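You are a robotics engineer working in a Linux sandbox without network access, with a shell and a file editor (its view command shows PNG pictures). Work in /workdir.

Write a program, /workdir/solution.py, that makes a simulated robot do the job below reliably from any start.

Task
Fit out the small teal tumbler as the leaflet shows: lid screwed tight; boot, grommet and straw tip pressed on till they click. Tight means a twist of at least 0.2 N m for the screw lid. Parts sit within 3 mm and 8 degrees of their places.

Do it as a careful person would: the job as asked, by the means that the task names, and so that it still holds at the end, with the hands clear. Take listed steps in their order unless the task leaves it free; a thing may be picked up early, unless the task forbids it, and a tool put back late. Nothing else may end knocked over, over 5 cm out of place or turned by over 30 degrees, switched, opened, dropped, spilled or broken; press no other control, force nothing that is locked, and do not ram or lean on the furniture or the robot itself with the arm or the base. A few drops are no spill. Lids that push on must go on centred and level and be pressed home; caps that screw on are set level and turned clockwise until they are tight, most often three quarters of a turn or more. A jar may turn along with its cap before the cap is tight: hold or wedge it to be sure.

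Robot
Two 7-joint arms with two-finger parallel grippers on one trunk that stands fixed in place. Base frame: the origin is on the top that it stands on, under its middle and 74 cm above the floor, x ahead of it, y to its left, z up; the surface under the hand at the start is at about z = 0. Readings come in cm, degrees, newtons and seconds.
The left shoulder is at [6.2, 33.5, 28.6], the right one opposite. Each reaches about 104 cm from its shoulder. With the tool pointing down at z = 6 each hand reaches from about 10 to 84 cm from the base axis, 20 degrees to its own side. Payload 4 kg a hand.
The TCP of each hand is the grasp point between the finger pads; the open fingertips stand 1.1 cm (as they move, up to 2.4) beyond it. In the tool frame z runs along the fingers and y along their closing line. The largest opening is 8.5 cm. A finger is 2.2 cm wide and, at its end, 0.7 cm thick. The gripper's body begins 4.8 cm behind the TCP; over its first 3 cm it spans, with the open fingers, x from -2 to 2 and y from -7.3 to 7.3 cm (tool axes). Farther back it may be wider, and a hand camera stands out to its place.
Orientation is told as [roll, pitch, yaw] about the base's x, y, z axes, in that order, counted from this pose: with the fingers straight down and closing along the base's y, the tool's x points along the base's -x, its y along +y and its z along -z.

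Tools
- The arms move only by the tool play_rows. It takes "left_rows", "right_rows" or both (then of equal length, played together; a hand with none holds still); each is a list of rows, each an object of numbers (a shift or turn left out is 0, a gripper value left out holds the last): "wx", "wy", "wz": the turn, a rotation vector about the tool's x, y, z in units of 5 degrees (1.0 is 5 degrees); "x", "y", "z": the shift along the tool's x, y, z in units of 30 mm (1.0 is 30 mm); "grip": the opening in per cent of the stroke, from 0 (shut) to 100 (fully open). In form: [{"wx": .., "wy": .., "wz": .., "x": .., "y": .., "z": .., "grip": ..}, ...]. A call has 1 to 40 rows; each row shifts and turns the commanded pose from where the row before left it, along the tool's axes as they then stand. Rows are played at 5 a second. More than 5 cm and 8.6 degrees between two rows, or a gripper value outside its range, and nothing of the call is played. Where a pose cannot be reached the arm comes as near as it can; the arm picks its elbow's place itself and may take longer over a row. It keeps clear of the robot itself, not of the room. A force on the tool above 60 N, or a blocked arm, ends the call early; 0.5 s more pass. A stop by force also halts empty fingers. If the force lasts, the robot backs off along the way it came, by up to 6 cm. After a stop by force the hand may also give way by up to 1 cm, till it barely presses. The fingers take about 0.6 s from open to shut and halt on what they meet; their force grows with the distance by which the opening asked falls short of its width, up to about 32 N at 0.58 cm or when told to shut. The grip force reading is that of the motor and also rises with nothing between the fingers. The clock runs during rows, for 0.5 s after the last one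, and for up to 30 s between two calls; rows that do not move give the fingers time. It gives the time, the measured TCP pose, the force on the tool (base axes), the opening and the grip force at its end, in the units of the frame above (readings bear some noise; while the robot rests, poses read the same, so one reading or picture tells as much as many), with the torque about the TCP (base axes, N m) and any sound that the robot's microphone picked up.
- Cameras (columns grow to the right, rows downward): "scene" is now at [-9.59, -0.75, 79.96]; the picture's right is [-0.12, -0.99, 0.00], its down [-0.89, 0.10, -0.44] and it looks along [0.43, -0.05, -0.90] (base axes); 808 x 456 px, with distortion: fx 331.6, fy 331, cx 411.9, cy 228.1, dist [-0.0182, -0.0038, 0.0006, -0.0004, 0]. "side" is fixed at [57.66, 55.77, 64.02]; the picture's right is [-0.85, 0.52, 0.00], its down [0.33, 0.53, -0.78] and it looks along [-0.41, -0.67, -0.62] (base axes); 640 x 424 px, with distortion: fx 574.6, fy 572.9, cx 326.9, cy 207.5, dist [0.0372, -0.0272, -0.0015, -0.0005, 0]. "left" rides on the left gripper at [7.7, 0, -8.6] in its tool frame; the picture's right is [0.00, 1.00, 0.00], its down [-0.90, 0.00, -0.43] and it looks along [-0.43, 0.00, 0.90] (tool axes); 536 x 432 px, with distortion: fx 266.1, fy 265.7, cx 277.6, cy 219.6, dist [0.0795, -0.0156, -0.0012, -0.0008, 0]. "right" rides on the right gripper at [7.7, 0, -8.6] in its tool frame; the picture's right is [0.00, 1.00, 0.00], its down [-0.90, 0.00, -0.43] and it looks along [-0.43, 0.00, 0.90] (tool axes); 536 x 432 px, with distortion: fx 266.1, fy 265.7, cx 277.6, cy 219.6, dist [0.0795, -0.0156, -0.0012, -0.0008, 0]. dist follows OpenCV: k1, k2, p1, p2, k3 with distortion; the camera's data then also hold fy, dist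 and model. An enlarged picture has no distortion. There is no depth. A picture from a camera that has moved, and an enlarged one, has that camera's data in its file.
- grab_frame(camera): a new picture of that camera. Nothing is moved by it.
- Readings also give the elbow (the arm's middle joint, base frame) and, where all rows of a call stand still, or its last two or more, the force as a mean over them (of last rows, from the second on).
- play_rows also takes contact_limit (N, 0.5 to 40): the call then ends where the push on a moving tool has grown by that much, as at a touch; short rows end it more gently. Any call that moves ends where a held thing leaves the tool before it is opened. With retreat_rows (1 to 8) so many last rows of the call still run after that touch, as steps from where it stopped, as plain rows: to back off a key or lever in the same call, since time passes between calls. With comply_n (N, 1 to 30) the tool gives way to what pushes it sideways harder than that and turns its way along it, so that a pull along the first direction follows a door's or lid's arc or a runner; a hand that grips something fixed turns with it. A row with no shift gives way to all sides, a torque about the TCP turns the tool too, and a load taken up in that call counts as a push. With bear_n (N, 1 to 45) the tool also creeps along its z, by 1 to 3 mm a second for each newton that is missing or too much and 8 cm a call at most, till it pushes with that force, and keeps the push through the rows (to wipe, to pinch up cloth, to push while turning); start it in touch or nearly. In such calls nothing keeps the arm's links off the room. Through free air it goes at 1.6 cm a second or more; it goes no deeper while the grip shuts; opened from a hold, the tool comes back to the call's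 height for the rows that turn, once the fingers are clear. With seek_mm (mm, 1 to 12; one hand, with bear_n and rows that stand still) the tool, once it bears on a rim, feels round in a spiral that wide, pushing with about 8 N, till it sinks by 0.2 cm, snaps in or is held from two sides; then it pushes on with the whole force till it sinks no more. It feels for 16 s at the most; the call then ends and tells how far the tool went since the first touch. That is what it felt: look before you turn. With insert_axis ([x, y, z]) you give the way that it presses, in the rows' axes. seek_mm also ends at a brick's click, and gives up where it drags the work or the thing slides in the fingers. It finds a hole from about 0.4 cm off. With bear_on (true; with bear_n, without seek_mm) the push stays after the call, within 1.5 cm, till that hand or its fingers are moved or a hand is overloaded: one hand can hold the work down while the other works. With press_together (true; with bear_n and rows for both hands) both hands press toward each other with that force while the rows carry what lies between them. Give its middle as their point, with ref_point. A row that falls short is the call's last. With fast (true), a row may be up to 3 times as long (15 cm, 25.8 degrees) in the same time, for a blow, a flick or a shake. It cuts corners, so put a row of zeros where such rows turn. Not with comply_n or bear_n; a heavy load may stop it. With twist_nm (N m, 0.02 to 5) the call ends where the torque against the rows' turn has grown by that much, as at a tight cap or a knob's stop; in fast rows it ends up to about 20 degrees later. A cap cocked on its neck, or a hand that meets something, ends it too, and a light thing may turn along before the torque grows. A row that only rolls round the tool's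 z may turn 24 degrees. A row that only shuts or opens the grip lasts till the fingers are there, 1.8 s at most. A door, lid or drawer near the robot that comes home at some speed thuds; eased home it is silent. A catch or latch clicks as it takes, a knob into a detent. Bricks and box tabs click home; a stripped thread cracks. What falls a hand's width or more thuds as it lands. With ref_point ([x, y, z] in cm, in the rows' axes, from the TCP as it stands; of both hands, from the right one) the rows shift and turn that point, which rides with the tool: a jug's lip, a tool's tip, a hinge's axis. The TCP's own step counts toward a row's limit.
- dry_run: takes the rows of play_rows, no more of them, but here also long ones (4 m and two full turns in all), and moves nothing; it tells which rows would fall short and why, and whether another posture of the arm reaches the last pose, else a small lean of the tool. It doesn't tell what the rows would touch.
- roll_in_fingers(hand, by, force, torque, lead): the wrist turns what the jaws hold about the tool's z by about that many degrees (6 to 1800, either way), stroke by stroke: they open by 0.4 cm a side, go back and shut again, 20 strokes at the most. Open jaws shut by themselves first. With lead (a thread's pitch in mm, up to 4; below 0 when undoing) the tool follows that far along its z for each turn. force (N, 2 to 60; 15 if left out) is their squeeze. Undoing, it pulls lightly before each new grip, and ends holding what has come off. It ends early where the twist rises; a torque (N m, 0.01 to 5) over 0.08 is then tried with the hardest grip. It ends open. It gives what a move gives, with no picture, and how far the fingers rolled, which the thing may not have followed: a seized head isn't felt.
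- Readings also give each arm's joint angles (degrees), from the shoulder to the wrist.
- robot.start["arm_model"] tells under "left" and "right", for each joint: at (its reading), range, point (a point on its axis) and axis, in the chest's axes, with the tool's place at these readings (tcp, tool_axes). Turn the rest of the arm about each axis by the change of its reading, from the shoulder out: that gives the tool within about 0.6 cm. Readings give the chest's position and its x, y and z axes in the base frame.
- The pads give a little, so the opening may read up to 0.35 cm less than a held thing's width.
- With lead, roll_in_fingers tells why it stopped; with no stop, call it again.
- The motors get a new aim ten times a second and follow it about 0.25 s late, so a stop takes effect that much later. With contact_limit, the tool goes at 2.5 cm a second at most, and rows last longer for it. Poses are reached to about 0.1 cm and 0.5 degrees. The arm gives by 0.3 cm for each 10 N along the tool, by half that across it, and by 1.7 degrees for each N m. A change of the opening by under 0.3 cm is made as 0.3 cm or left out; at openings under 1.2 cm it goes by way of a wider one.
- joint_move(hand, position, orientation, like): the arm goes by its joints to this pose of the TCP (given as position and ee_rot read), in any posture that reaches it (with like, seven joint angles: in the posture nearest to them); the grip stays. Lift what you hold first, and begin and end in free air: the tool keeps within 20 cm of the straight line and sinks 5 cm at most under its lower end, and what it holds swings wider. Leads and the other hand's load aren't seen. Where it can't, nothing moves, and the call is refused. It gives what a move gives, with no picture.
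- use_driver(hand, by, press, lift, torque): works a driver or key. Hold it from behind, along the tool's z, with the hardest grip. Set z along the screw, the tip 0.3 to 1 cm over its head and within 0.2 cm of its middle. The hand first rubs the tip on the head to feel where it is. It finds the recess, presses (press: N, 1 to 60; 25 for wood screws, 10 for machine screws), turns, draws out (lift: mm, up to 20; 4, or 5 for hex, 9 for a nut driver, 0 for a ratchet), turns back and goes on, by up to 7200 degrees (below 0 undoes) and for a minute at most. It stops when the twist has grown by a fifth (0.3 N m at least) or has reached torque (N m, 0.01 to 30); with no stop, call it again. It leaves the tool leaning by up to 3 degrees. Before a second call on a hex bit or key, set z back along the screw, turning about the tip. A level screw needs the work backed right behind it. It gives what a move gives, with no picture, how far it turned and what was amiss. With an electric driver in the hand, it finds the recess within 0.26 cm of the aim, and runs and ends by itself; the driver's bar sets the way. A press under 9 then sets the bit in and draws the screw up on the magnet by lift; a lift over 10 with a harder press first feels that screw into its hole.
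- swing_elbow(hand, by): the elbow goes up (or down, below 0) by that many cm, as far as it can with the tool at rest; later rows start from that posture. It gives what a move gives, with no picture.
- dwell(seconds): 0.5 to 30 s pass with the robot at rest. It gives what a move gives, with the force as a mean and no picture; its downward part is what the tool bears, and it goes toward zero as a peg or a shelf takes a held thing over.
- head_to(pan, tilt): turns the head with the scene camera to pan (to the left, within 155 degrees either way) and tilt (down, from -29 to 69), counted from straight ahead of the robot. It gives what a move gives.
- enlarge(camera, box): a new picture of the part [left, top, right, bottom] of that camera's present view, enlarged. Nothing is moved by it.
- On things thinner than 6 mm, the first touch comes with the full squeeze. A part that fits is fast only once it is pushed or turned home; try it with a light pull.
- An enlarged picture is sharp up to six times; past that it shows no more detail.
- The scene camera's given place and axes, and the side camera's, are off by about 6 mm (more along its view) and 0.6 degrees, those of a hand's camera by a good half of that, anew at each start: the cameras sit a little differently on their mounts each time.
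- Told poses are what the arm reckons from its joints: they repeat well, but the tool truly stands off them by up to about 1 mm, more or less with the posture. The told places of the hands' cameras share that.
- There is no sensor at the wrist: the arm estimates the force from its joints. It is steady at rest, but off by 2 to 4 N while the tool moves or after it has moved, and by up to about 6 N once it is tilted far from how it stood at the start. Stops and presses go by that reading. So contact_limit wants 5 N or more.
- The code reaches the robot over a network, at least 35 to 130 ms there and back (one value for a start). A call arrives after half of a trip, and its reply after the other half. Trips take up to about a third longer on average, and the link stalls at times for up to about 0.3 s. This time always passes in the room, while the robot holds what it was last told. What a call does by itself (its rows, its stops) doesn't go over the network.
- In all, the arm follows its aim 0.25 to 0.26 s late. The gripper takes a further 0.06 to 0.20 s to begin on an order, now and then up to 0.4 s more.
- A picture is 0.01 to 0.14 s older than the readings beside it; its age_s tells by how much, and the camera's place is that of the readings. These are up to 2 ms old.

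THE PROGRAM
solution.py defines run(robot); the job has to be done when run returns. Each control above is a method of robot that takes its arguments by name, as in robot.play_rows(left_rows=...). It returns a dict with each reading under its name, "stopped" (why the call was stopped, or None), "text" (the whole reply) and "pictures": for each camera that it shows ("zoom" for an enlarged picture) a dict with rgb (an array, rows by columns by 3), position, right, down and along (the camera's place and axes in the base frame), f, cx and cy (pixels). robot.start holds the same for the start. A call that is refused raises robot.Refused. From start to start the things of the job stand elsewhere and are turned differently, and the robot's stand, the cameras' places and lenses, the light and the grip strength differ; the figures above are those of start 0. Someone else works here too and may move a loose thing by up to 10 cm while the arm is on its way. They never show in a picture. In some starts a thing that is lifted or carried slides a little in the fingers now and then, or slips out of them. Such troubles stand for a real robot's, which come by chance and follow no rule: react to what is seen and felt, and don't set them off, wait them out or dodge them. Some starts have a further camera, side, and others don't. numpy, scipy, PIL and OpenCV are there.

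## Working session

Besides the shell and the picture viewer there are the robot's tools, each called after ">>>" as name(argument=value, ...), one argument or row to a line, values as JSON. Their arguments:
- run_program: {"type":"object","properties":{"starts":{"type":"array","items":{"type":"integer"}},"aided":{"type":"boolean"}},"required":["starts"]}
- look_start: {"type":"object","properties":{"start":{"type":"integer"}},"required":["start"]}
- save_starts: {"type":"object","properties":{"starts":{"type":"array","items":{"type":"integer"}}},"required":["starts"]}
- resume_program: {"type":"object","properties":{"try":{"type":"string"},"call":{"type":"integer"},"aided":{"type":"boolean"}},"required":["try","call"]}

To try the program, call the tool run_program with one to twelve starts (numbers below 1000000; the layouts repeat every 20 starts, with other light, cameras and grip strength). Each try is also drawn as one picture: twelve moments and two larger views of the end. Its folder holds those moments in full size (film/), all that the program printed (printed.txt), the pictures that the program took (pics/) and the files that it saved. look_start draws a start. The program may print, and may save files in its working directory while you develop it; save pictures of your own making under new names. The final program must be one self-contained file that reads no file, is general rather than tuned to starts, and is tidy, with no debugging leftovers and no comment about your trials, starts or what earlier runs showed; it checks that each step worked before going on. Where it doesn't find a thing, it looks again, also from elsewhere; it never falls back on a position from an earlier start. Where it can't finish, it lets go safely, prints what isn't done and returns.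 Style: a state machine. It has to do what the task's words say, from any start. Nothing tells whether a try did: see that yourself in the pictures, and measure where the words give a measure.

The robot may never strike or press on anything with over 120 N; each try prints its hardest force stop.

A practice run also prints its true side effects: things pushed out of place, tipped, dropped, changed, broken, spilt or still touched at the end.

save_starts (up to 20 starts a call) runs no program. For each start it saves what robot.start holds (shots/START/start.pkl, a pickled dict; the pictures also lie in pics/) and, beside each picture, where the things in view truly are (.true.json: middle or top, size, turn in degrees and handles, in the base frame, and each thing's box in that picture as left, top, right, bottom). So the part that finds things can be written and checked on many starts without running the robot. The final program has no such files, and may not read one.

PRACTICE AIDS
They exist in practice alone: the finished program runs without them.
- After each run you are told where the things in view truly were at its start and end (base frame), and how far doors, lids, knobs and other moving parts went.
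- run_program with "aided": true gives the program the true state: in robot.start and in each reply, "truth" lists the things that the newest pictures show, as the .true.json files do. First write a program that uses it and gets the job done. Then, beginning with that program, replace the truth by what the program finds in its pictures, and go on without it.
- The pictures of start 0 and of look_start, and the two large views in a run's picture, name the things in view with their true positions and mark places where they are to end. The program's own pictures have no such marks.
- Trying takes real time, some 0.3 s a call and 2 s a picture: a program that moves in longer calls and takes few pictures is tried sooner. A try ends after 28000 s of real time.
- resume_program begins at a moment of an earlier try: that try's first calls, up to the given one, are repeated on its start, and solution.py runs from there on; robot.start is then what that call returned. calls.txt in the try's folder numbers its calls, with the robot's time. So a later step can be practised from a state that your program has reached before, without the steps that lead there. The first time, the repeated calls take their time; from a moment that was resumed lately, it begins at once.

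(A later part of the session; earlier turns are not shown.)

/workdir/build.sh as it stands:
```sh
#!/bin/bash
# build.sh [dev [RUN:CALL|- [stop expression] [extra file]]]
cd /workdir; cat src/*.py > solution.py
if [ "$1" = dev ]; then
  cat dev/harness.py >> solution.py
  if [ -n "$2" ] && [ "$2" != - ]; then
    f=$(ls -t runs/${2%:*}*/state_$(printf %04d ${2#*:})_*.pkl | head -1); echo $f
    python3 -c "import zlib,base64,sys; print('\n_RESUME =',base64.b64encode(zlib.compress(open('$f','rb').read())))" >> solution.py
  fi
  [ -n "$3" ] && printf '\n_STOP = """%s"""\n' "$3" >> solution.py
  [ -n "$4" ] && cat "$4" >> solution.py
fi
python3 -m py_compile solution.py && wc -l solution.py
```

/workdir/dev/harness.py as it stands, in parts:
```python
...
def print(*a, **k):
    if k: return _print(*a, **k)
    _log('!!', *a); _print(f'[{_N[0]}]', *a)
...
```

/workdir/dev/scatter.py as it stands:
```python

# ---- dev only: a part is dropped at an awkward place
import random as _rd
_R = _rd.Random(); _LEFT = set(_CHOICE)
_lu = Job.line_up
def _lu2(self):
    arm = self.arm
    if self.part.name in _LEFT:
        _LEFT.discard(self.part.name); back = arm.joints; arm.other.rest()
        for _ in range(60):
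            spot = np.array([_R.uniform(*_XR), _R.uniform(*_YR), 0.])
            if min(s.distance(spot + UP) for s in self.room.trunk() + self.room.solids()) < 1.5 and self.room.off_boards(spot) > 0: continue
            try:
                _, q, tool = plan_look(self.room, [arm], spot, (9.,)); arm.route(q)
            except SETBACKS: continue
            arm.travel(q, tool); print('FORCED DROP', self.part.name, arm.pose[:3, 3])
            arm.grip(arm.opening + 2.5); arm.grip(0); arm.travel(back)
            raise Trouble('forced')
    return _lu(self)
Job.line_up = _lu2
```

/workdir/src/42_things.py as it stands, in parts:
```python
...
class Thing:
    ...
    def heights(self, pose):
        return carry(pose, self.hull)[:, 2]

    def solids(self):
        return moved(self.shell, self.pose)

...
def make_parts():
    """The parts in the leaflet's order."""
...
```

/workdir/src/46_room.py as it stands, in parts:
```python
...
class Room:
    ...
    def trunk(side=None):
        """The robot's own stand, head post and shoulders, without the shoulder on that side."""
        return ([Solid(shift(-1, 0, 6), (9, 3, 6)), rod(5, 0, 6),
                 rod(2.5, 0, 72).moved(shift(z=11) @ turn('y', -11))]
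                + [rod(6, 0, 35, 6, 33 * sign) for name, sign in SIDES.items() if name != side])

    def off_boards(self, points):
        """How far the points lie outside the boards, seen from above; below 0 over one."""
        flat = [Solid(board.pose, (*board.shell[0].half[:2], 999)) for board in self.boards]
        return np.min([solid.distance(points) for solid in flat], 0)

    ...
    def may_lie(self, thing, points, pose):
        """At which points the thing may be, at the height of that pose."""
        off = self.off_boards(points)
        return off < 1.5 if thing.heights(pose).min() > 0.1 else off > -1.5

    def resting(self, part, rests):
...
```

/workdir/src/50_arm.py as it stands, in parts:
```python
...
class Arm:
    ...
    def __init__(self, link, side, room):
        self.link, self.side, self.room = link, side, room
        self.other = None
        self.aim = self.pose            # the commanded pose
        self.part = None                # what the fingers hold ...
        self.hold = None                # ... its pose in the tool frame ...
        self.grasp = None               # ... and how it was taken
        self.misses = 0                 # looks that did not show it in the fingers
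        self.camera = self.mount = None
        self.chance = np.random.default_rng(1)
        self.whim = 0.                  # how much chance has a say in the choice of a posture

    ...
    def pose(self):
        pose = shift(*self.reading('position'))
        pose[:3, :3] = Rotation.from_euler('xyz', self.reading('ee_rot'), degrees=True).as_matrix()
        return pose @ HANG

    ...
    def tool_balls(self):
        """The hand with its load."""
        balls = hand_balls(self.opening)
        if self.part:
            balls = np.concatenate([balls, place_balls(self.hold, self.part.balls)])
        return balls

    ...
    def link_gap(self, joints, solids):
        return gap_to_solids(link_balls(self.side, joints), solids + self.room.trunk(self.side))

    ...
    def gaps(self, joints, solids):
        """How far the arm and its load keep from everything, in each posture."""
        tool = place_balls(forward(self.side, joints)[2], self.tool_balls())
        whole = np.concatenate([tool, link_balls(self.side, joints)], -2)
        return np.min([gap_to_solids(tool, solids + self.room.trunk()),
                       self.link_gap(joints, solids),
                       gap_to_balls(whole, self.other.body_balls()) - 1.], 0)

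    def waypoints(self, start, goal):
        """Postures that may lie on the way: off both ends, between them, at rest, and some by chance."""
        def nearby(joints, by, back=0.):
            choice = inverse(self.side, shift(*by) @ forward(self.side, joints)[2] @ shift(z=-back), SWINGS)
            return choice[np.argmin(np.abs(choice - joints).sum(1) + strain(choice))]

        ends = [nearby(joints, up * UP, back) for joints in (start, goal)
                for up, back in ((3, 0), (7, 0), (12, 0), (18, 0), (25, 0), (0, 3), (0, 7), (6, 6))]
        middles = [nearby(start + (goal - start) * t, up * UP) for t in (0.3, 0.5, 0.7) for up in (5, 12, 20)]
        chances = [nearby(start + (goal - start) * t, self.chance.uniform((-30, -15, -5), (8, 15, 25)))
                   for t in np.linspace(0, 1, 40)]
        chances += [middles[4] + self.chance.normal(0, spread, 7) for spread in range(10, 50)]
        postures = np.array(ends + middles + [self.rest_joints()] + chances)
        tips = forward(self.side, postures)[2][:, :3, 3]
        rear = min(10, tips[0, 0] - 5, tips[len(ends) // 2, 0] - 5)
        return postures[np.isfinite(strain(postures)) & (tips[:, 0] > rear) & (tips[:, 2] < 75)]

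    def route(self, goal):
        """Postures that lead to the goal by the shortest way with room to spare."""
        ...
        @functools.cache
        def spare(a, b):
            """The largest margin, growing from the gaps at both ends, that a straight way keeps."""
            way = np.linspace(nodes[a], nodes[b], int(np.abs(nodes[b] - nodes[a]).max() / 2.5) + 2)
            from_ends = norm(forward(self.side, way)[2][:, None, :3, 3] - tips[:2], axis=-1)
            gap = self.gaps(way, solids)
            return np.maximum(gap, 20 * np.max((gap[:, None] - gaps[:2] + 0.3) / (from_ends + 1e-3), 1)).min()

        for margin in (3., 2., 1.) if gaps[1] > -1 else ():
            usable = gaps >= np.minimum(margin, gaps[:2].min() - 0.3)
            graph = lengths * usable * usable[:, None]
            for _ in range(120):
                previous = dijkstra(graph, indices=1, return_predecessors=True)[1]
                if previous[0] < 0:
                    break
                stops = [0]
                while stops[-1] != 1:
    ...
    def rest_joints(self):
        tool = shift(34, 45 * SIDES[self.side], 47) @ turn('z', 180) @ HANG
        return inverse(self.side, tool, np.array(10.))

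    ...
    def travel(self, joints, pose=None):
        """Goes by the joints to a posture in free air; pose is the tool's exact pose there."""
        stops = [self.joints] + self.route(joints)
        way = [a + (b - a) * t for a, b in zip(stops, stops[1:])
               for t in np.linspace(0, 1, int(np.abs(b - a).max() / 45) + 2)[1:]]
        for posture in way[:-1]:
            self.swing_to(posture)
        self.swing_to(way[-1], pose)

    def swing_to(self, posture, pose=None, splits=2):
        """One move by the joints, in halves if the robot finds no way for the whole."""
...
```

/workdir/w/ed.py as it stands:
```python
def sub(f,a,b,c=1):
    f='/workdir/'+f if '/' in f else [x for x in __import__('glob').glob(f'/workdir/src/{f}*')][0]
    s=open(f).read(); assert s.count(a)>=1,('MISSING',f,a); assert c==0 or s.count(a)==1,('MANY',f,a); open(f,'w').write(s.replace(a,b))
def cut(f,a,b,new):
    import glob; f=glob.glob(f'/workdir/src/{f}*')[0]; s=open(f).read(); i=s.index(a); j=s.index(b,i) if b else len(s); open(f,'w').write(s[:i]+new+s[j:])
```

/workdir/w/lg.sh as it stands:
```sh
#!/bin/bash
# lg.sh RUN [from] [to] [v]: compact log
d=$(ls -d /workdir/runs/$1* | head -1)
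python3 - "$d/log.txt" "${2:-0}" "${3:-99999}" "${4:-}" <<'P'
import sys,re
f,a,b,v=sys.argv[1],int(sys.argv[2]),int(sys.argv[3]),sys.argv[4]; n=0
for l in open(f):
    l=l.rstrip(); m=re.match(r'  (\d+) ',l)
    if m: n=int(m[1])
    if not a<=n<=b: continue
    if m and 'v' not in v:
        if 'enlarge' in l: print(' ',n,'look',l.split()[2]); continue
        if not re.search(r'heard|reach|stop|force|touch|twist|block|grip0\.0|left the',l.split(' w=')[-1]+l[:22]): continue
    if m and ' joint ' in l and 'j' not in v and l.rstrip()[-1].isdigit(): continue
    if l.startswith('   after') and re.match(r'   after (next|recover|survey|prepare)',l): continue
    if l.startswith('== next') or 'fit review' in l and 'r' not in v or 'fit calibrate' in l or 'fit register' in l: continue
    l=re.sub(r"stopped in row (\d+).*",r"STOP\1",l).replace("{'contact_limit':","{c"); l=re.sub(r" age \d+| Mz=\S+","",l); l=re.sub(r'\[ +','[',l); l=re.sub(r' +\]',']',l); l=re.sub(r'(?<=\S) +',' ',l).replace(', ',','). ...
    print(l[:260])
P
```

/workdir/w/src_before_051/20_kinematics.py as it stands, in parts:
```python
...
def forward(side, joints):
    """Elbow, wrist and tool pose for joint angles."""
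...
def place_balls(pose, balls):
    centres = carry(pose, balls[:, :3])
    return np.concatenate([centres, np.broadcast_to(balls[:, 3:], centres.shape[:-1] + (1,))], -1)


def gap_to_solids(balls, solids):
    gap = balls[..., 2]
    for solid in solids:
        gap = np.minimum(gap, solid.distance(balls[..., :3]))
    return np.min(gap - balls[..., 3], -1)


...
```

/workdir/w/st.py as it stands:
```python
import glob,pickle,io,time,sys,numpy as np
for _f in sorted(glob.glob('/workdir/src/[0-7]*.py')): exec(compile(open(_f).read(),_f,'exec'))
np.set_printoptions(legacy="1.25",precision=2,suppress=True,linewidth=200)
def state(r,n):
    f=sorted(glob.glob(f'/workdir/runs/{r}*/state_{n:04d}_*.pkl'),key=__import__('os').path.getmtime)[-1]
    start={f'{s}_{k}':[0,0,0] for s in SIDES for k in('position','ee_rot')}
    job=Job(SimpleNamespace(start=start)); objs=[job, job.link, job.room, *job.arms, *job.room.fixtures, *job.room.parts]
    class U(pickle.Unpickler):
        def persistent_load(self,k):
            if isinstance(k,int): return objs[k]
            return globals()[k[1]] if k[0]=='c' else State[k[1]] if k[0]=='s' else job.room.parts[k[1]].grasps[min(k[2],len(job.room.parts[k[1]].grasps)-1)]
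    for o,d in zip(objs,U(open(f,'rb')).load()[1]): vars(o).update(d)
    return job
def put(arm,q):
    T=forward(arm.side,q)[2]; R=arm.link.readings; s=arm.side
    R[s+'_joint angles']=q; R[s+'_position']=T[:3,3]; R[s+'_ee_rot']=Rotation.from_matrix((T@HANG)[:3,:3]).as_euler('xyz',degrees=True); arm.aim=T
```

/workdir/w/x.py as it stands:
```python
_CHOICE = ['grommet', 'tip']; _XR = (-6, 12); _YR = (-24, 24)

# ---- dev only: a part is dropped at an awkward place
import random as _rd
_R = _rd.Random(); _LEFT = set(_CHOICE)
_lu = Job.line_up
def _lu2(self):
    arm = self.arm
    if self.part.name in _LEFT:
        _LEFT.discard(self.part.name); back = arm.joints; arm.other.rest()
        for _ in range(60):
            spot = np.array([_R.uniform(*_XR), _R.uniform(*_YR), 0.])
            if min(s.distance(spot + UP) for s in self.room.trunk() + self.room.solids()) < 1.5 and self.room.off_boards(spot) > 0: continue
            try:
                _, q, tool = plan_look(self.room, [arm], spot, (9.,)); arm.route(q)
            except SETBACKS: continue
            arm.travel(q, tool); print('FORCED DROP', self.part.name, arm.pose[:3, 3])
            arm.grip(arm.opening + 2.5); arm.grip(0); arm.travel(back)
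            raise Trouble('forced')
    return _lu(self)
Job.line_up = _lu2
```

```bash
cd /workdir; w/lg.sh 052_start555 699 714 vj | grep " joint " | cut -c1-120; cat > w/r3.py <<'E'
exec(open('w/st.py').read())
job=state('052_start555',717); room=job.room; a=job.arms[0]; s=room.solids()
q=a.joints; print(q, a.gaps(q[None],s), a.link_gap(q,s), [round(float(gap_to_solids(place_balls(a.pose,a.tool_balls()),[t])),1) for t in room.trunk()])
W=a.waypoints(q,a.rest_joints()); g=a.gaps(W,s); T=forward('left',W)[2][:,:3,3]
for w,gg,t in list(zip(W,g,T))[:14]: print(w,round(gg,1),t)
for n in (700,705):
    j=state('052_start555',n); print(n,j.arms[0].joints,j.arms[0].pose[:3,3],j.arms[1].pose[:3,3])
E
python3 w/r3.py
```

```text
  701 l joint t=1329.8 p=[-8.19,17.02,14.5] r=[0.9,-1.0,-119.0] F=[-0.7,-1.2,0.2] w=8.53 T[-4.9,9.8,0.6]/95 T[33.0,2.5,6
  702 l joint t=1331.7 p=[-4.9,9.88,8.73] r=[0.0,0.1,-119.9] F=[0.6,1.3,0.1] w=8.53 T[-4.9,9.8,0.6]/95 T[33.0,2.5,6.8]/0
  707 l joint t=1339.5 p=[-0.47,17.77,12.46] r=[18.3,0.0,-70.4] F=[0.7,-1.3,-2.5] w=2.4 T[-4.9,9.8,0.6]/95 T[33.0,2.5,6.
  708 l joint t=1342.3 p=[-5.93,11.06,9.12] r=[22.6,-18.6,-44.4] F=[1.4,0.4,-1.8] w=2.4 T[-4.9,9.8,0.6]/95 T[33.0,2.5,6.
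  709 l joint t=1345.0 p=[-7.92,10.2,4.94] r=[0.1,-39.6,-6.4] F=[0.0,0.4,-2.3] w=2.4 T[-4.9,9.8,0.6]/95 T[33.0,2.5,6.8]/
[145.1  41.2  -1.2 119.6  30.1  55.4  14.2] [0.63] 9.581711663208264 [0.7, 3.8, 3.8, 3.8, 3.8]
[145.96  36.8    0.   119.11  27.91  59.3   17.79] 2.1 [-6.16  9.88  9.54]
[145.96  31.31   0.   117.74  26.27  65.42  21.32] 4.4 [-6.16  9.88 13.54]
[145.96  25.11   0.   114.97  24.82  73.52  25.44] 5.3 [-6.16  9.88 18.54]
[145.96  18.9    0.   110.19  23.9   83.54  30.06] 4.5 [-6.16  9.88 24.54]
[145.96  13.53   0.   102.76  23.84  95.25  35.23] 3.4 [-6.16  9.88 31.54]
[147.71  38.68   0.   116.46  26.49  60.32  17.45] 2.4 [-8.04 10.06  8.87]
[149.85  36.06   0.   111.71  23.53  67.44  19.89] 4.6 [-10.55  10.31  11.97]
[149.34  29.47  -0.   110.26  22.76  74.71  23.52] 6.6 [-9.92 10.25 17.2 ]
[-88.13   7.95 -76.67  68.43   8.21 109.54  14.35] 9.8 [33.98 44.95 50.  ]
[-88.13   7.95 -76.67  68.43   8.21 109.54  14.35] 9.8 [33.98 44.95 50.  ]
[ 68.21  26.94 -31.23 102.23  22.31  78.51  16.09] 4.6 [11.99  1.73 20.2 ]
[ 65.1   22.36 -35.23  94.92  20.37  89.9   19.54] 5.9 [11.99  1.73 27.2 ]
[ 63.45  19.12 -37.84  84.13  19.33 103.2   23.2 ] 7.4 [11.99  1.73 35.2 ]
[ 26.08  19.89 -38.05  91.35  15.06  87.39  19.45] 9.4 [28.55  7.14 29.33]
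700 [ 45.9  23.8 -92.  123.9  27.9  60.1 147.1] [-6.31 10.   20.95] [ 33.96 -44.99  47.  ]
705 [ 69.6  33.  -62.  137.1  51.4  38.1 128. ] [-4.89  9.91  8.75] [ 33.97 -44.99  47.  ]
```

```bash
cd /workdir; python3 - <<'E'
exec(open('w/ed.py').read())
sub('50','''        self.camera = self.mount = None
''','''        self.trail = []                 # postures that it has lately come through
        self.camera = self.mount = None
''')
sub('50','''on the way: off both ends, between them, at rest, and some by chance."""''','''on the way: off both ends, between them, on the trail, at rest, and some by chance."""''')
sub('50','''        postures = np.array(ends + middles + [self.rest_joints()] + chances)
''','''        postures = np.array(ends + middles + self.trail + [self.rest_joints()] + chances)
''')
sub('50','''        for posture in way[:-1]:
            self.swing_to(posture)
''','''        self.trail = (self.trail + stops[:-1])[-10:]
        for posture in way[:-1]:
            self.swing_to(posture)
''')
sub('46','''        off = self.off_boards(points)
        return off < 1.5 if thing.heights(pose).min() > 0.1 else off > -1.5
''','''        off = self.off_boards(points)
        return off < 1.5 if thing.heights(pose).min() > 0.1 else off > max(-1.5, 1.3 - thing.radius)
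''')
E
cat >> w/r3.py <<'E'
j=state('052_start555',700); b=j.arms[0]
a.trail=[a.rest_joints(), b.joints, state('052_start555',705).arms[0].joints]
try: print(np.array(a.route(a.rest_joints())))
except Trouble as e: print(e)
E
python3 w/r3.py | tail -5; python3 -c "
exec(open('w/st.py').read())
print([(p.name,round(p.radius,2)) for p in make_parts()])"
```

```text
[ 63.45  19.12 -37.84  84.13  19.33 103.2   23.2 ] 7.4 [11.99  1.73 35.2 ]
[ 26.08  19.89 -38.05  91.35  15.06  87.39  19.45] 9.4 [28.55  7.14 29.33]
700 [ 45.9  23.8 -92.  123.9  27.9  60.1 147.1] [-6.31 10.   20.95] [ 33.96 -44.99  47.  ]
705 [ 69.6  33.  -62.  137.1  51.4  38.1 128. ] [-4.89  9.91  8.75] [ 33.97 -44.99  47.  ]
the left arm finds no free way
[('boot', 3.51), ('tumbler', 6.9), ('handle', 5.56), ('seal', 2.62), ('lid', 3.13), ('grommet', 1.29), ('straw', 8.91), ('daisy', 1.95), ('tip', 1.46)]
```

```bash
cd /workdir; cat >> w/r3.py <<'E'
print('---')
def line(p,q):
    way=np.linspace(p,q,30); return a.gaps(way,s).round(0)
for w in [q]+list(W[:8]): print(line(w,a.trail[2]).min(), line(w,a.trail[1]).min(), line(w,a.rest_joints()).min())
print(line(a.trail[2],a.trail[1]), line(a.trail[1],a.trail[0]), sep='\n')
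E
python3 w/r3.py | sed -n '/---/,$p';  w/lg.sh 052_start555 690 700 vj | grep " joint " | cut -c1-120;
```

```text
---
0.0 -0.0 -6.0
1.0 0.0 -6.0
1.0 1.0 -7.0
1.0 1.0 -7.0
-1.0 1.0 -6.0
-2.0 1.0 -7.0
1.0 0.0 -6.0
1.0 0.0 -6.0
1.0 1.0 -5.0
[2. 2. 2. 2. 2. 2. 2. 2. 2. 2. 2. 2. 2. 2. 2. 2. 2. 2. 2. 2. 2. 2. 2. 2. 2. 2. 2. 2. 2. 3.]
[ 3. -0. -2.  0. -0.  1.  3.  6.  8. 10. 12. 14. 13. 13. 14. 15. 17. 17. 17. 17. 17. 17. 17. 17. 17. 18. 17. 14. 12. 10.]
  693 l joint t=1314.4 p=[27.65,23.04,40.26] r=[8.0,-1.5,85.5] F=[0.5,2.4,-0.9] w=8.53 T[-4.9,9.8,0.6]/95 T[33.0,2.5,6.8
  694 l joint t=1316.8 p=[12.22,17.88,36.94] r=[2.7,-1.3,-9.1] F=[0.6,-0.5,-0.7] w=8.53 T[-4.9,9.8,0.6]/95 T[33.0,2.5,6.
  695 l joint t=1319.2 p=[2.55,12.66,30.28] r=[1.8,1.0,-60.5] F=[1.6,-0.7,-0.4] w=8.53 T[-4.9,9.8,0.6]/95 T[33.0,2.5,6.8
  696 l joint t=1321.8 p=[-8.34,14.72,23.95] r=[0.4,0.3,-112.1] F=[-0.3,-2.8,-0.6] w=8.53 T[-4.9,9.8,0.6]/95 T[33.0,2.5,
  697 l joint t=1323.4 p=[-6.3,9.98,20.94] r=[0.1,0.0,-120.0] F=[0.2,0.3,-0.4] w=8.53 T[-4.9,9.8,0.6]/95 T[33.0,2.5,6.8]
```

```bash
cd /workdir; sed -i 's/for margin in (3., 2., 1.) if/for margin in (3., 2., 1., 0.4) if/' src/50_arm.py; ./build.sh dev 052_start555:692
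```

```text
runs/052_start555/state_0692_search.pkl
2664 solution.py
```

>>> resume_program(
  try="052_start555",
  call=692,
  aided=true,
)

```text
start 555: the program ran to its end; ended at 1491 s after 103 calls; force stops 0; side effects: none; picture: runs/053_start555/film.png
truly, at the start (base frame, cm): silicone boot middle [23.5, 1.7, 1.3], turned -112.0 degrees; ring handle middle [26.7, 14.2, 5.9], turned -82.0 degrees; seal ring middle [25.8, 24.1, 2.9], turned -82.0 degrees; drinking straw middle [33.8, -23.5, 9.1], turned -94.0 degrees; daisy topper middle [23.2, -18.2, 3.2], turned -94.0 degrees; small teal tumbler middle [36.2, 19.7, 4.6], turned 91.0 degrees; screw lid middle [36.2, -11.9, 2.8], turned 176.0 degrees; straw grommet middle [22.9, -5.7, 0.8], turned 177.0 degrees; straw tip middle [22.8, -23.7, 3.9], turned -94.0 degrees; tumbler leaflet middle [56.0, -0.6, 13.3], turned -89.0 degrees; cup parts board middle [32.2, 18.7, 4.6], turned -82.0 degrees; lid parts board middle [29.1, -18.7, 1.7], turned -94.0 degrees; mica tub middle [61.5, -62.0, 3.5], turned -75.0 degrees
truly, at the end (base frame, cm): silicone boot middle [33.0, 2.4, 1.3], turned -128.0 degrees; ring handle middle [31.6, 2.2, 8.4], turned -168.0 degrees; seal ring middle [33.0, 2.5, 12.9], turned -141.0 degrees; drinking straw middle [33.1, 2.4, 10.1], turned -125.0 degrees; daisy topper middle [33.0, 2.4, 15.3], turned -47.0 degrees; small teal tumbler middle [33.0, 2.4, 6.8], turned 48.0 degrees; screw lid middle [33.0, 2.4, 12.8], turned 71.0 degrees; straw grommet middle [33.0, 2.4, 14.0], turned -163.0 degrees; straw tip middle [32.9, 2.5, 19.3], turned -159.0 degrees
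[714] tip: the left arm finds no free way
[795] The tumbler is fitted out.
cpu 30
```

```bash
cd /workdir; sed -i 's/_LEFT = set(_CHOICE)/_LEFT = set(_R.sample(_CHOICE, _COUNT))/; s/plan_look(self.room, \[arm\], spot, (9.,))/plan_look(self.room, [arm], spot, (9. + 12 * (self.part.top > 10) + 5 * (self.part.name == "handle"),))/' dev/scatter.py; (echo "_CHOICE = ['handle', 'seal', 'lid', 'grommet', 'grommet', 'straw', 'daisy', 'tip']; _COUNT = 3; _XR = (0, 48); _YR = (-42, 42)"; cat dev/scatter.py) > w/x.py; ./build.sh dev - "" w/x.py
```

```text
2683 solution.py
```

>>> run_program(
  starts=[560,561,563,565,566,567,569,570,572,574],
  aided=true,
)

```text
start 560: the program ran to its end; ended at 2464 s after 954 calls; force stops 0; side effects: none; picture: runs/054_start560/film.png
truly, at the start (base frame, cm): silicone boot middle [21.5, -1.5, 1.3], turned -82.0 degrees; ring handle middle [23.3, 15.6, 5.9], turned -69.0 degrees; seal ring middle [20.2, 25.0, 2.9], turned -69.0 degrees; drinking straw middle [32.9, -24.4, 9.1], turned -108.0 degrees; daisy topper middle [23.8, -16.8, 3.2], turned -108.0 degrees; small teal tumbler middle [35.5, 17.6, 4.6], turned -57.0 degrees; screw lid middle [32.1, -15.8, 2.8], turned -73.0 degrees; straw grommet middle [25.5, -11.6, 2.0], turned -108.0 degrees; straw tip middle [22.1, -22.1, 3.9], turned -108.0 degrees; tumbler leaflet middle [54.3, -0.3, 13.3], turned -91.0 degrees; cup parts board middle [27.6, 21.1, 4.6], turned -69.0 degrees; lid parts board middle [29.5, -18.6, 1.7], turned -108.0 degrees; mica tub middle [61.5, -62.0, 3.5], turned -74.0 degrees
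truly, at the end (base frame, cm): silicone boot middle [21.9, -1.6, 1.3], turned -125.0 degrees; ring handle middle [20.5, -2.0, 8.4], turned -164.0 degrees; seal ring middle [21.9, -1.7, 12.9], turned -44.0 degrees; drinking straw middle [21.8, -1.6, 10.1], turned -80.0 degrees; daisy topper middle [21.9, -1.6, 15.3], turned -44.0 degrees; small teal tumbler middle [21.9, -1.6, 6.8], turned -164.0 degrees; screw lid middle [21.9, -1.6, 12.8], turned -145.0 degrees; straw grommet middle [21.9, -1.6, 14.0], turned -91.0 degrees; straw tip middle [21.8, -1.6, 19.4], turned -46.0 degrees
[139] seal: the right arm was stopped: stopped (right hand): the held thing left the tool; the commanded pose is now the measured one
[194] lid: it has moved
[410] FORCED DROP daisy [28.63 12.7   8.98]
[414] daisy: forced
[435] daisy: it is not where it was seen
[536] daisy: the daisy is nowhere to be seen
[555] daisy: it is not seen in its place
[569] daisy: it is not seen in its place
[587] daisy: it is not where it was seen
[644] daisy: the daisy is not seen in the fingers
[666] daisy: it is not seen in its place
[675] daisy: it is not seen in its place
[807] FORCED DROP tip [  0.69 -11.66   8.97]
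[811] tip: forced
[831] tip: it is not where it was seen
[857] tip: it is not where it was seen
[954] The tumbler is fitted out.
cpu 1294

start 561: the program ran to its end; ended at 1660 s after 872 calls; force stops 0; side effects: none; picture: runs/054_start561/film.png
truly, at the start (base frame, cm): silicone boot middle [25.3, 5.5, 1.3], turned -111.0 degrees; ring handle middle [24.3, 23.9, 5.9], turned -94.0 degrees; seal ring middle [25.5, 33.7, 2.9], turned -94.0 degrees; drinking straw middle [29.7, -18.3, 9.1], turned -106.0 degrees; daisy topper middle [20.4, -10.9, 3.2], turned -106.0 degrees; small teal tumbler middle [38.4, 32.6, 4.6], turned -98.0 degrees; screw lid middle [28.3, -9.7, 2.8], turned -141.0 degrees; straw grommet middle [21.9, -5.6, 2.0], turned -106.0 degrees; straw tip middle [18.9, -16.2, 3.9], turned -106.0 degrees; tumbler leaflet middle [54.2, 3.1, 13.3], turned -93.0 degrees; lid parts board middle [26.2, -12.6, 1.7], turned -106.0 degrees; cup parts board middle [30.5, 27.1, 4.6], turned -94.0 degrees
truly, at the end (base frame, cm): silicone boot middle [25.6, 5.6, 1.3], turned -157.0 degrees; ring handle middle [24.2, 5.1, 8.4], turned -158.0 degrees; seal ring middle [25.6, 5.6, 12.9], turned 161.0 degrees; drinking straw middle [25.5, 5.7, 10.1], turned -60.0 degrees; daisy topper middle [25.6, 5.6, 15.3], turned -37.0 degrees; small teal tumbler middle [25.6, 5.6, 6.8], turned 15.0 degrees; screw lid middle [25.6, 5.6, 12.8], turned 68.0 degrees; straw grommet middle [25.6, 5.6, 14.0], turned -90.0 degrees; straw tip middle [25.6, 5.7, 19.3], turned 6.0 degrees
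[257] FORCED DROP grommet [ 24.9  -33.3    8.14]
[261] grommet: forced
[329] FORCED DROP straw [ 25.75 -30.89  21.01]
[333] straw: forced
[352] straw: it is not where it was seen
[447] straw: the straw is nowhere to be seen
[466] straw: it is not seen in its place
[484] straw: it is not seen in its place
[498] straw: it lies elsewhere
[511] straw: the fingers missed the straw
[528] straw: it is not where it was seen
[548] straw: it lies elsewhere
[572] straw: the left arm was stopped: stopped (left hand): the held thing left the tool; the commanded pose is now the measured one
[651] straw: it catches on the way in
[665] straw: it catches on the way in
[681] straw: it catches on the way in
[696] straw: it catches on the way in
[765] FORCED DROP tip [15.46 14.05  8.13]
[769] tip: forced
[872] The tumbler is fitted out.
cpu 653

start 563: the program ran to its end; ended at 911 s after 529 calls; force stops 0; side effects: none; picture: runs/054_start563/film.png
truly, at the start (base frame, cm): silicone boot middle [18.8, -4.2, 1.3], turned -89.0 degrees; ring handle middle [20.4, 12.2, 5.9], turned -86.0 degrees; seal ring middle [20.2, 22.1, 2.9], turned -86.0 degrees; drinking straw middle [28.6, -28.1, 9.1], turned -106.0 degrees; daisy topper middle [19.2, -20.8, 3.2], turned -106.0 degrees; small teal tumbler middle [35.3, 10.7, 4.6], turned -6.0 degrees; screw lid middle [36.0, -15.6, 2.2], turned -9.0 degrees; straw grommet middle [20.7, -15.5, 2.0], turned -106.0 degrees; straw tip middle [17.7, -26.1, 3.9], turned -106.0 degrees; tumbler leaflet middle [51.0, -2.0, 13.3], turned -92.0 degrees; cup parts board middle [26.1, 16.3, 4.6], turned -86.0 degrees; lid parts board middle [25.0, -22.5, 1.7], turned -106.0 degrees; mica tub middle [56.5, -67.0, 3.5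], turned -74.0 degrees
truly, at the end (base frame, cm): silicone boot middle [19.0, -4.5, 1.3], turned -137.0 degrees; ring handle middle [17.6, -4.8, 8.4], turned -170.0 degrees; seal ring middle [19.0, -4.6, 12.9], turned 163.0 degrees; drinking straw middle [19.0, -4.5, 10.1], turned -121.0 degrees; daisy topper middle [19.0, -4.5, 15.3], turned -109.0 degrees; small teal tumbler middle [19.0, -4.5, 6.8], turned -178.0 degrees; screw lid middle [19.0, -4.5, 12.8], turned -176.0 degrees; straw grommet middle [19.0, -4.5, 14.0], turned -123.0 degrees; straw tip middle [19.0, -4.5, 19.4], turned -160.0 degrees
[148] FORCED DROP seal [24.36 36.57  8.22]
[152] seal: forced
[324] FORCED DROP grommet [ 19.5  -12.66   9.05]
[328] grommet: forced
[529] The tumbler is fitted out.
cpu 111

start 565: the program ran to its end; ended at 1061 s after 623 calls; force stops 0; side effects: none; picture: runs/054_start565/film.png
truly, at the start (base frame, cm): silicone boot middle [23.6, -3.1, 1.3], turned -78.0 degrees; ring handle middle [22.9, 13.4, 5.9], turned -89.0 degrees; seal ring middle [23.1, 23.3, 2.9], turned -89.0 degrees; drinking straw middle [32.5, -26.0, 9.1], turned -98.0 degrees; daisy topper middle [22.2, -20.0, 3.2], turned -98.0 degrees; small teal tumbler middle [32.0, 22.1, 4.6], turned -40.0 degrees; screw lid middle [34.2, -13.4, 2.8], turned 58.0 degrees; straw grommet middle [23.0, -14.5, 2.0], turned -98.0 degrees; straw tip middle [21.4, -25.4, 3.9], turned -98.0 degrees; tumbler leaflet middle [53.7, -3.3, 13.3], turned -85.0 degrees; cup parts board middle [28.8, 17.2, 4.6], turned -89.0 degrees; lid parts board middle [28.2, -20.8, 1.7], turned -98.0 degrees
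truly, at the end (base frame, cm): silicone boot middle [23.9, -3.1, 1.3], turned -120.0 degrees; ring handle middle [22.6, -3.9, 8.4], turned -150.0 degrees; seal ring middle [23.9, -3.1, 12.9], turned 76.0 degrees; drinking straw middle [23.9, -3.1, 10.1], turned -179.0 degrees; daisy topper middle [23.9, -3.1, 15.3], turned -90.0 degrees; small teal tumbler middle [23.9, -3.1, 6.8], turned -173.0 degrees; screw lid middle [23.9, -3.1, 12.8], turned -57.0 degrees; straw grommet middle [23.9, -3.1, 14.0], turned -115.0 degrees; straw tip middle [23.9, -3.1, 19.3], turned -70.0 degrees
[146] seal: the right arm was stopped: stopped (right hand): the held thing left the tool; the commanded pose is now the measured one
[311] FORCED DROP grommet [33.61 12.07  8.98]
[317] grommet: forced
[383] FORCED DROP straw [12.08  3.02 21.  ]
[388] straw: forced
[406] straw: it is not where it was seen
[623] The tumbler is fitted out.
cpu 172

start 566: the program ran to its end; ended at 4658 s after 1290 calls; force stops 0; side effects: none; picture: runs/054_start566/film.png
truly, at the start (base frame, cm): silicone boot middle [21.7, -7.6, 1.3], turned -69.0 degrees; ring handle middle [23.1, 10.5, 5.9], turned -80.0 degrees; seal ring middle [21.9, 20.4, 2.9], turned -80.0 degrees; drinking straw middle [33.7, -30.0, 9.1], turned -89.0 degrees; daisy topper middle [22.6, -25.8, 3.2], turned -89.0 degrees; small teal tumbler middle [33.4, 12.0, 4.6], turned 23.0 degrees; screw lid middle [30.1, -22.4, 2.8], turned -62.0 degrees; straw grommet middle [22.4, -20.3, 2.0], turned -89.0 degrees; straw tip middle [22.7, -31.3, 3.9], turned -89.0 degrees; tumbler leaflet middle [52.8, -10.6, 13.3], turned -90.0 degrees; mica tub middle [61.5, -67.0, 3.5], turned -75.0 degrees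; lid parts board middle [28.6, -25.6, 1.7], turned -89.0 degrees; cup parts board middle [28.4, 15.2, 4.6], turned -80.0 degrees; purple t-shirt middle [10.1, -74.0, 2.8], its own corners (two of the hem, then the upper outer ends) [[8.3, -80.3, 0.2], [17.0, -77.4, 0.2], [19.7, -74.4, 0.1], [1.9, -78.4, 0.1]], the middle of its top edge [12.2, -64.0, 0.2], 20% lying open
truly, at the end (base frame, cm): silicone boot middle [21.6, -7.6, 1.3], turned -110.0 degrees; ring handle middle [20.3, -8.3, 8.4], turned -150.0 degrees; seal ring middle [21.6, -7.6, 12.9], turned -163.0 degrees; drinking straw middle [21.6, -7.6, 10.1], turned -13.0 degrees; daisy topper middle [37.6, 44.2, 0.6], turned 90.0 degrees; small teal tumbler middle [21.6, -7.6, 6.8], turned -174.0 degrees; screw lid middle [21.6, -7.6, 12.8], turned 177.0 degrees; straw grommet middle [21.6, -7.6, 14.0], turned 44.0 degrees; straw tip middle [22.7, -31.3, 3.9], turned -89.0 degrees
[153] FORCED DROP seal [ 7.06 11.99  9.05]
[158] seal: forced
[335] FORCED DROP grommet [11.88 -7.31  9.04]
[343] grommet: forced
[448] FORCED DROP daisy [38.89 41.81  8.98]
[453] daisy: forced
[471] daisy: it is not where it was seen
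[544] daisy: the daisy is nowhere to be seen
[570] daisy: it is not seen in its place
[578] daisy: it is not seen in its place
[597] daisy: it is not where it was seen
[680] daisy: the daisy is nowhere to be seen
[703] daisy: it is not seen in its place
[714] daisy: it is not seen in its place
[727] daisy: it is not where it was seen
[795] daisy: the daisy is nowhere to be seen
[821] daisy: it is not seen in its place
[833] daisy: it is not seen in its place
[849] daisy: it is not where it was seen
[944] daisy: the daisy is nowhere to be seen
[971] daisy: it is not seen in its place
[984] daisy: it is not seen in its place
[1002] daisy: it is not where it was seen
[1099] daisy: the daisy is nowhere to be seen
[1121] daisy: it is not seen in its place
[1133] daisy: it is not seen in its place
[1151] daisy: it is not where it was seen
[1241] daisy: the daisy is nowhere to be seen
[1264] daisy: it is not seen in its place
[1274] daisy: it is not seen in its place
[1290] Not done: daisy, tip
cpu 3219

start 567: the program ran to its end; ended at 1258 s after 662 calls; force stops 0; side effects: none; picture: runs/054_start567/film.png
truly, at the start (base frame, cm): silicone boot middle [21.5, -4.1, 1.3], turned -84.0 degrees; ring handle middle [23.2, 8.9, 5.9], turned -87.0 degrees; seal ring middle [23.2, 18.9, 2.9], turned -87.0 degrees; drinking straw middle [34.7, -29.8, 9.1], turned -88.0 degrees; daisy topper middle [23.5, -25.7, 3.2], turned -88.0 degrees; small teal tumbler middle [32.5, 17.9, 4.6], turned -16.0 degrees; screw lid middle [31.5, -20.5, 2.8], turned 105.0 degrees; straw grommet middle [23.3, -20.2, 2.0], turned -88.0 degrees; straw tip middle [23.7, -31.2, 3.9], turned -88.0 degrees; tumbler leaflet middle [54.3, -15.1, 13.3], turned -96.0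 degrees; lid parts board middle [29.5, -25.4, 1.7], turned -88.0 degrees; mica tub middle [61.5, -67.0, 3.5], turned -75.0 degrees; cup parts board middle [29.0, 12.9, 4.6], turned -87.0 degrees
truly, at the end (base frame, cm): silicone boot middle [21.3, -4.2, 1.3], turned -127.0 degrees; ring handle middle [19.9, -4.3, 8.4], turned -179.0 degrees; seal ring middle [21.4, -4.2, 12.9], turned -82.0 degrees; drinking straw middle [21.4, -4.2, 10.1], turned 3.0 degrees; daisy topper middle [21.4, -4.2, 15.3], turned -58.0 degrees; small teal tumbler middle [21.3, -4.2, 6.8], turned 64.0 degrees; screw lid middle [21.3, -4.2, 12.8], turned 33.0 degrees; straw grommet middle [21.3, -4.2, 14.0], turned -89.0 degrees; straw tip middle [21.4, -4.2, 19.3], turned -112.0 degrees
[46] tumbler: it has moved
[126] handle: the right arm was stopped: stopped (right hand): the held thing left the tool; the commanded pose is now the measured one
[246] FORCED DROP lid [21.34 28.76  8.13]
[251] lid: forced
[469] FORCED DROP daisy [ 10.66 -20.56   8.19]
[473] daisy: forced
[509] daisy: the daisy is not seen in the fingers
[537] daisy: it is not seen in its place
[543] daisy: it is not seen in its place
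[662] The tumbler is fitted out.
cpu 300

start 569: the program ran to its end; ended at 1265 s after 613 calls; force stops 0; side effects: none; picture: runs/054_start569/film.png
truly, at the start (base frame, cm): silicone boot middle [26.7, -0.7, 1.3], turned -74.0 degrees; ring handle middle [26.1, 17.6, 5.9], turned -97.0 degrees; seal ring middle [27.8, 27.4, 2.9], turned -97.0 degrees; drinking straw middle [35.9, -26.9, 9.1], turned -101.0 degrees; daisy topper middle [25.9, -20.5, 3.2], turned -101.0 degrees; small teal tumbler middle [37.3, 16.2, 4.6], turned -46.0 degrees; screw lid middle [40.2, -20.8, 2.8], turned 122.0 degrees; straw grommet middle [26.9, -15.1, 2.0], turned -101.0 degrees; straw tip middle [24.9, -25.9, 3.9], turned -101.0 degrees; tumbler leaflet middle [61.5, 12.9, 13.3], turned -92.0 degrees; cup parts board middle [32.5, 20.5, 4.6], turned -97.0 degrees; lid parts board middle [31.8, -21.6, 1.7], turned -101.0 degrees
truly, at the end (base frame, cm): silicone boot middle [27.2, -0.6, 1.3], turned -121.0 degrees; ring handle middle [25.8, -0.8, 8.4], turned -169.0 degrees; seal ring middle [27.2, -0.6, 12.9], turned 89.0 degrees; drinking straw middle [35.9, -26.9, 9.1], turned -101.0 degrees; daisy topper middle [25.9, -20.5, 3.2], turned -101.0 degrees; small teal tumbler middle [27.2, -0.6, 6.8], turned 178.0 degrees; screw lid middle [27.2, -0.6, 12.8], turned -5.0 degrees; straw grommet middle [28.2, 29.4, 2.6], turned -36.0 degrees; straw tip middle [24.9, -25.9, 3.9], turned -101.0 degrees
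[147] FORCED DROP seal [11.31 -4.43  8.99]
[153] seal: forced
[217] FORCED DROP lid [16.9  -6.53  8.92]
[222] lid: forced
[353] FORCED DROP grommet [29.45 30.33  8.15]
[358] grommet: forced
[380] grommet: no hand can take it where it lies
[380] grommet: no hand can get at it
[402] grommet: no hand can take it where it lies
[402] grommet: no hand can get at it
[424] grommet: no hand can take it where it lies
[424] grommet: no hand can get at it
[445] grommet: no hand can take it where it lies
[445] grommet: no hand can get at it
[465] grommet: no hand can take it where it lies
[465] grommet: no hand can get at it
[484] grommet: no hand can take it where it lies
[484] grommet: no hand can get at it
[504] grommet: no hand can take it where it lies
[504] grommet: no hand can get at it
[524] grommet: no hand can take it where it lies
[524] grommet: no hand can get at it
[542] grommet: no hand can take it where it lies
[542] grommet: no hand can get at it
[559] grommet: no hand can take it where it lies
[559] grommet: no hand can get at it
[576] grommet: no hand can take it where it lies
[576] grommet: no hand can get at it
[596] grommet: no hand can take it where it lies
[596] grommet: no hand can get at it
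[613] Not done: grommet, straw, daisy, tip
cpu 871

start 570: the program ran to its end; ended at 2747 s after 788 calls; force stops 0; side effects: none; picture: runs/054_start570/film.png
truly, at the start (base frame, cm): silicone boot middle [26.8, -1.9, 1.3], turned -110.0 degrees; ring handle middle [27.4, 15.8, 5.9], turned -73.0 degrees; seal ring middle [25.0, 25.5, 2.9], turned -73.0 degrees; drinking straw middle [34.9, -27.5, 9.1], turned -104.0 degrees; daisy topper middle [25.3, -20.5, 3.2], turned -104.0 degrees; small teal tumbler middle [34.7, 22.2, 4.6], turned -177.0 degrees; screw lid middle [35.1, -17.4, 2.8], turned 74.0 degrees; straw grommet middle [26.6, -15.1, 2.0], turned -104.0 degrees; straw tip middle [24.0, -25.8, 3.9], turned -104.0 degrees; lid parts board middle [31.1, -21.9, 1.7], turned -104.0 degrees; tumbler leaflet middle [59.3, -9.8, 13.3], turned -83.0 degrees; cup parts board middle [32.0, 21.1, 4.6], turned -73.0 degrees
truly, at the end (base frame, cm): silicone boot middle [26.8, -2.1, 1.3], turned -111.0 degrees; ring handle middle [7.3, 48.9, 2.4], turned -81.0 degrees; seal ring middle [25.0, 25.5, 2.9], turned -73.0 degrees; drinking straw middle [34.9, -27.5, 9.1], turned -104.0 degrees; daisy topper middle [25.3, -20.5, 3.2], turned -104.0 degrees; small teal tumbler middle [26.8, -2.1, 6.8], turned -165.0 degrees; screw lid middle [35.1, -17.4, 2.8], turned 74.0 degrees; straw grommet middle [26.6, -15.1, 2.0], turned -104.0 degrees; straw tip middle [24.0, -25.8, 3.9], turned -104.0 degrees
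[104] FORCED DROP handle [ 32.23 -30.15  13.94]
[110] handle: forced
[129] handle: it lies elsewhere
[146] handle: the tumbler is not where it was
[155] handle: the left arm was stopped: stopped (left hand): the held thing left the tool; the commanded pose is now the measured one
[169] handle: it is not where it was seen
[254] handle: the handle is nowhere to be seen
[270] handle: it is not seen in its place
[273] handle: it is not seen in its place
[288] handle: it is not where it was seen
[381] handle: the handle is nowhere to be seen
[399] handle: it is not seen in its place
[402] handle: it is not seen in its place
[418] handle: it lies elsewhere
[427] handle: it is not where it was seen
[515] handle: the handle is nowhere to be seen
[531] handle: it is not seen in its place
[536] handle: it is not seen in its place
[552] handle: it lies elsewhere
[556] handle: it is not where it was seen
[647] handle: the handle is nowhere to be seen
[664] handle: it is not seen in its place
[672] handle: it is not seen in its place
[753] handle: the handle is nowhere to be seen
[770] handle: it is not seen in its place
[773] handle: it is not seen in its place
[788] Not done: handle, seal, lid, grommet, straw, daisy, tip
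cpu 1722

start 572: the program ran to its end; ended at 1299 s after 655 calls; force stops 0; side effects: none; picture: runs/054_start572/film.png
truly, at the start (base frame, cm): silicone boot middle [24.6, -0.7, 1.3], turned -91.0 degrees; ring handle middle [27.2, 12.4, 5.9], turned -65.0 degrees; seal ring middle [23.4, 21.6, 2.9], turned -65.0 degrees; drinking straw middle [29.2, -25.1, 9.1], turned -116.0 degrees; daisy topper middle [21.3, -16.2, 3.2], turned -116.0 degrees; small teal tumbler middle [35.5, 13.7, 4.6], turned -55.0 degrees; screw lid middle [35.2, -19.8, 2.8], turned -122.0 degrees; straw grommet middle [31.1, -9.8, 0.9], turned 31.0 degrees; straw tip middle [18.8, -21.1, 3.9], turned -116.0 degrees; tumbler leaflet middle [56.8, -0.9, 13.3], turned -91.0 degrees; cup parts board middle [31.1, 18.3, 4.6], turned -65.0 degrees; mica tub middle [61.5, -62.0, 3.5], turned -74.0 degrees; lid parts board middle [26.7, -18.8, 1.7], turned -116.0 degrees
truly, at the end (base frame, cm): silicone boot middle [24.9, -0.8, 1.3], turned -135.0 degrees; ring handle middle [23.7, -1.6, 8.4], turned -150.0 degrees; seal ring middle [24.9, -0.8, 12.9], turned -8.0 degrees; drinking straw middle [25.0, -0.8, 10.1], turned -99.0 degrees; daisy topper middle [24.9, -0.8, 15.3], turned -150.0 degrees; small teal tumbler middle [24.9, -0.8, 6.8], turned 91.0 degrees; screw lid middle [24.9, -0.8, 12.8], turned 104.0 degrees; straw grommet middle [24.9, -0.8, 14.0], turned 61.0 degrees; straw tip middle [24.9, -0.8, 19.4], turned -88.0 degrees
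[72] tumbler: it catches on the way in
[109] handle: the left hand fell short: stopped in row 7 (left hand): the held thing left the tool; the commanded pose is now the measured one
[181] seal: the right arm was stopped: stopped (right hand): the held thing left the tool; the commanded pose is now the measured one
[215] seal: it slipped out of the fingers
[234] seal: it is not where it was seen
[260] seal: it has moved
[281] seal: it lies elsewhere
[417] lid: it is not seen in its place
[436] FORCED DROP grommet [ 20.66 -41.23   8.19]
[441] grommet: forced
[655] The tumbler is fitted out.
cpu 374

start 574: the program ran to its end; ended at 2649 s after 1083 calls; force stops 0; side effects: none; picture: runs/054_start574/film.png
truly, at the start (base frame, cm): silicone boot middle [17.1, 11.8, 1.3], turned -70.0 degrees; ring handle middle [18.1, 27.8, 5.9], turned -90.0 degrees; seal ring middle [18.6, 37.7, 2.9], turned -90.0 degrees; drinking straw middle [26.0, -14.2, 9.1], turned -106.0 degrees; daisy topper middle [16.7, -6.8, 3.2], turned -106.0 degrees; small teal tumbler middle [31.1, 26.4, 4.6], turned -61.0 degrees; screw lid middle [30.0, -8.8, 2.8], turned -33.0 degrees; straw grommet middle [18.2, -1.5, 2.0], turned -106.0 degrees; straw tip middle [15.1, -12.1, 3.9], turned -106.0 degrees; tumbler leaflet middle [50.3, 10.3, 13.3], turned -88.0 degrees; cup parts board middle [24.1, 31.4, 4.6], turned -90.0 degrees; lid parts board middle [22.4, -8.5, 1.7], turned -106.0 degrees; mica tub middle [57.5, 65.0, 3.5], turned -104.0 degrees
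truly, at the end (base frame, cm): silicone boot middle [17.2, 12.2, 1.3], turned -119.0 degrees; ring handle middle [15.9, 11.7, 8.4], turned -158.0 degrees; seal ring middle [17.3, 12.2, 12.9], turned 157.0 degrees; drinking straw middle [26.0, -14.2, 9.1], turned -106.0 degrees; daisy topper middle [16.7, -6.8, 3.2], turned -106.0 degrees; small teal tumbler middle [17.2, 12.2, 6.8], turned -3.0 degrees; screw lid middle [17.2, 12.2, 12.8], turned -130.0 degrees; straw grommet middle [37.5, -37.3, 0.8], turned 165.0 degrees; straw tip middle [15.1, -12.1, 3.9], turned -106.0 degrees
[160] FORCED DROP seal [18.51 23.56  8.17]
[166] seal: forced
[315] FORCED DROP grommet [ 39.47 -30.46   8.12]
[319] grommet: forced
[341] grommet: it has moved
[357] grommet: it is not where it was seen
[440] grommet: the grommet is nowhere to be seen
[458] grommet: it is not seen in its place
[466] grommet: it is not seen in its place
[483] grommet: it is not where it was seen
[535] grommet: it is not where it was seen
[575] grommet: it is not where it was seen
[613] grommet: the grommet is nowhere to be seen
[631] grommet: it is not seen in its place
[634] grommet: it is not seen in its place
[651] grommet: it is not where it was seen
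[727] grommet: it is not where it was seen
[764] grommet: the grommet is nowhere to be seen
[780] grommet: it is not seen in its place
[788] grommet: it is not seen in its place
[806] grommet: it is not where it was seen
[912] grommet: the grommet is nowhere to be seen
[930] grommet: it is not seen in its place
[933] grommet: it is not seen in its place
[950] grommet: it is not where it was seen
[1050] grommet: the grommet is nowhere to be seen
[1065] grommet: it is not seen in its place
[1069] grommet: it is not seen in its place
[1083] Not done: grommet, straw, daisy, tip
cpu 1121
```

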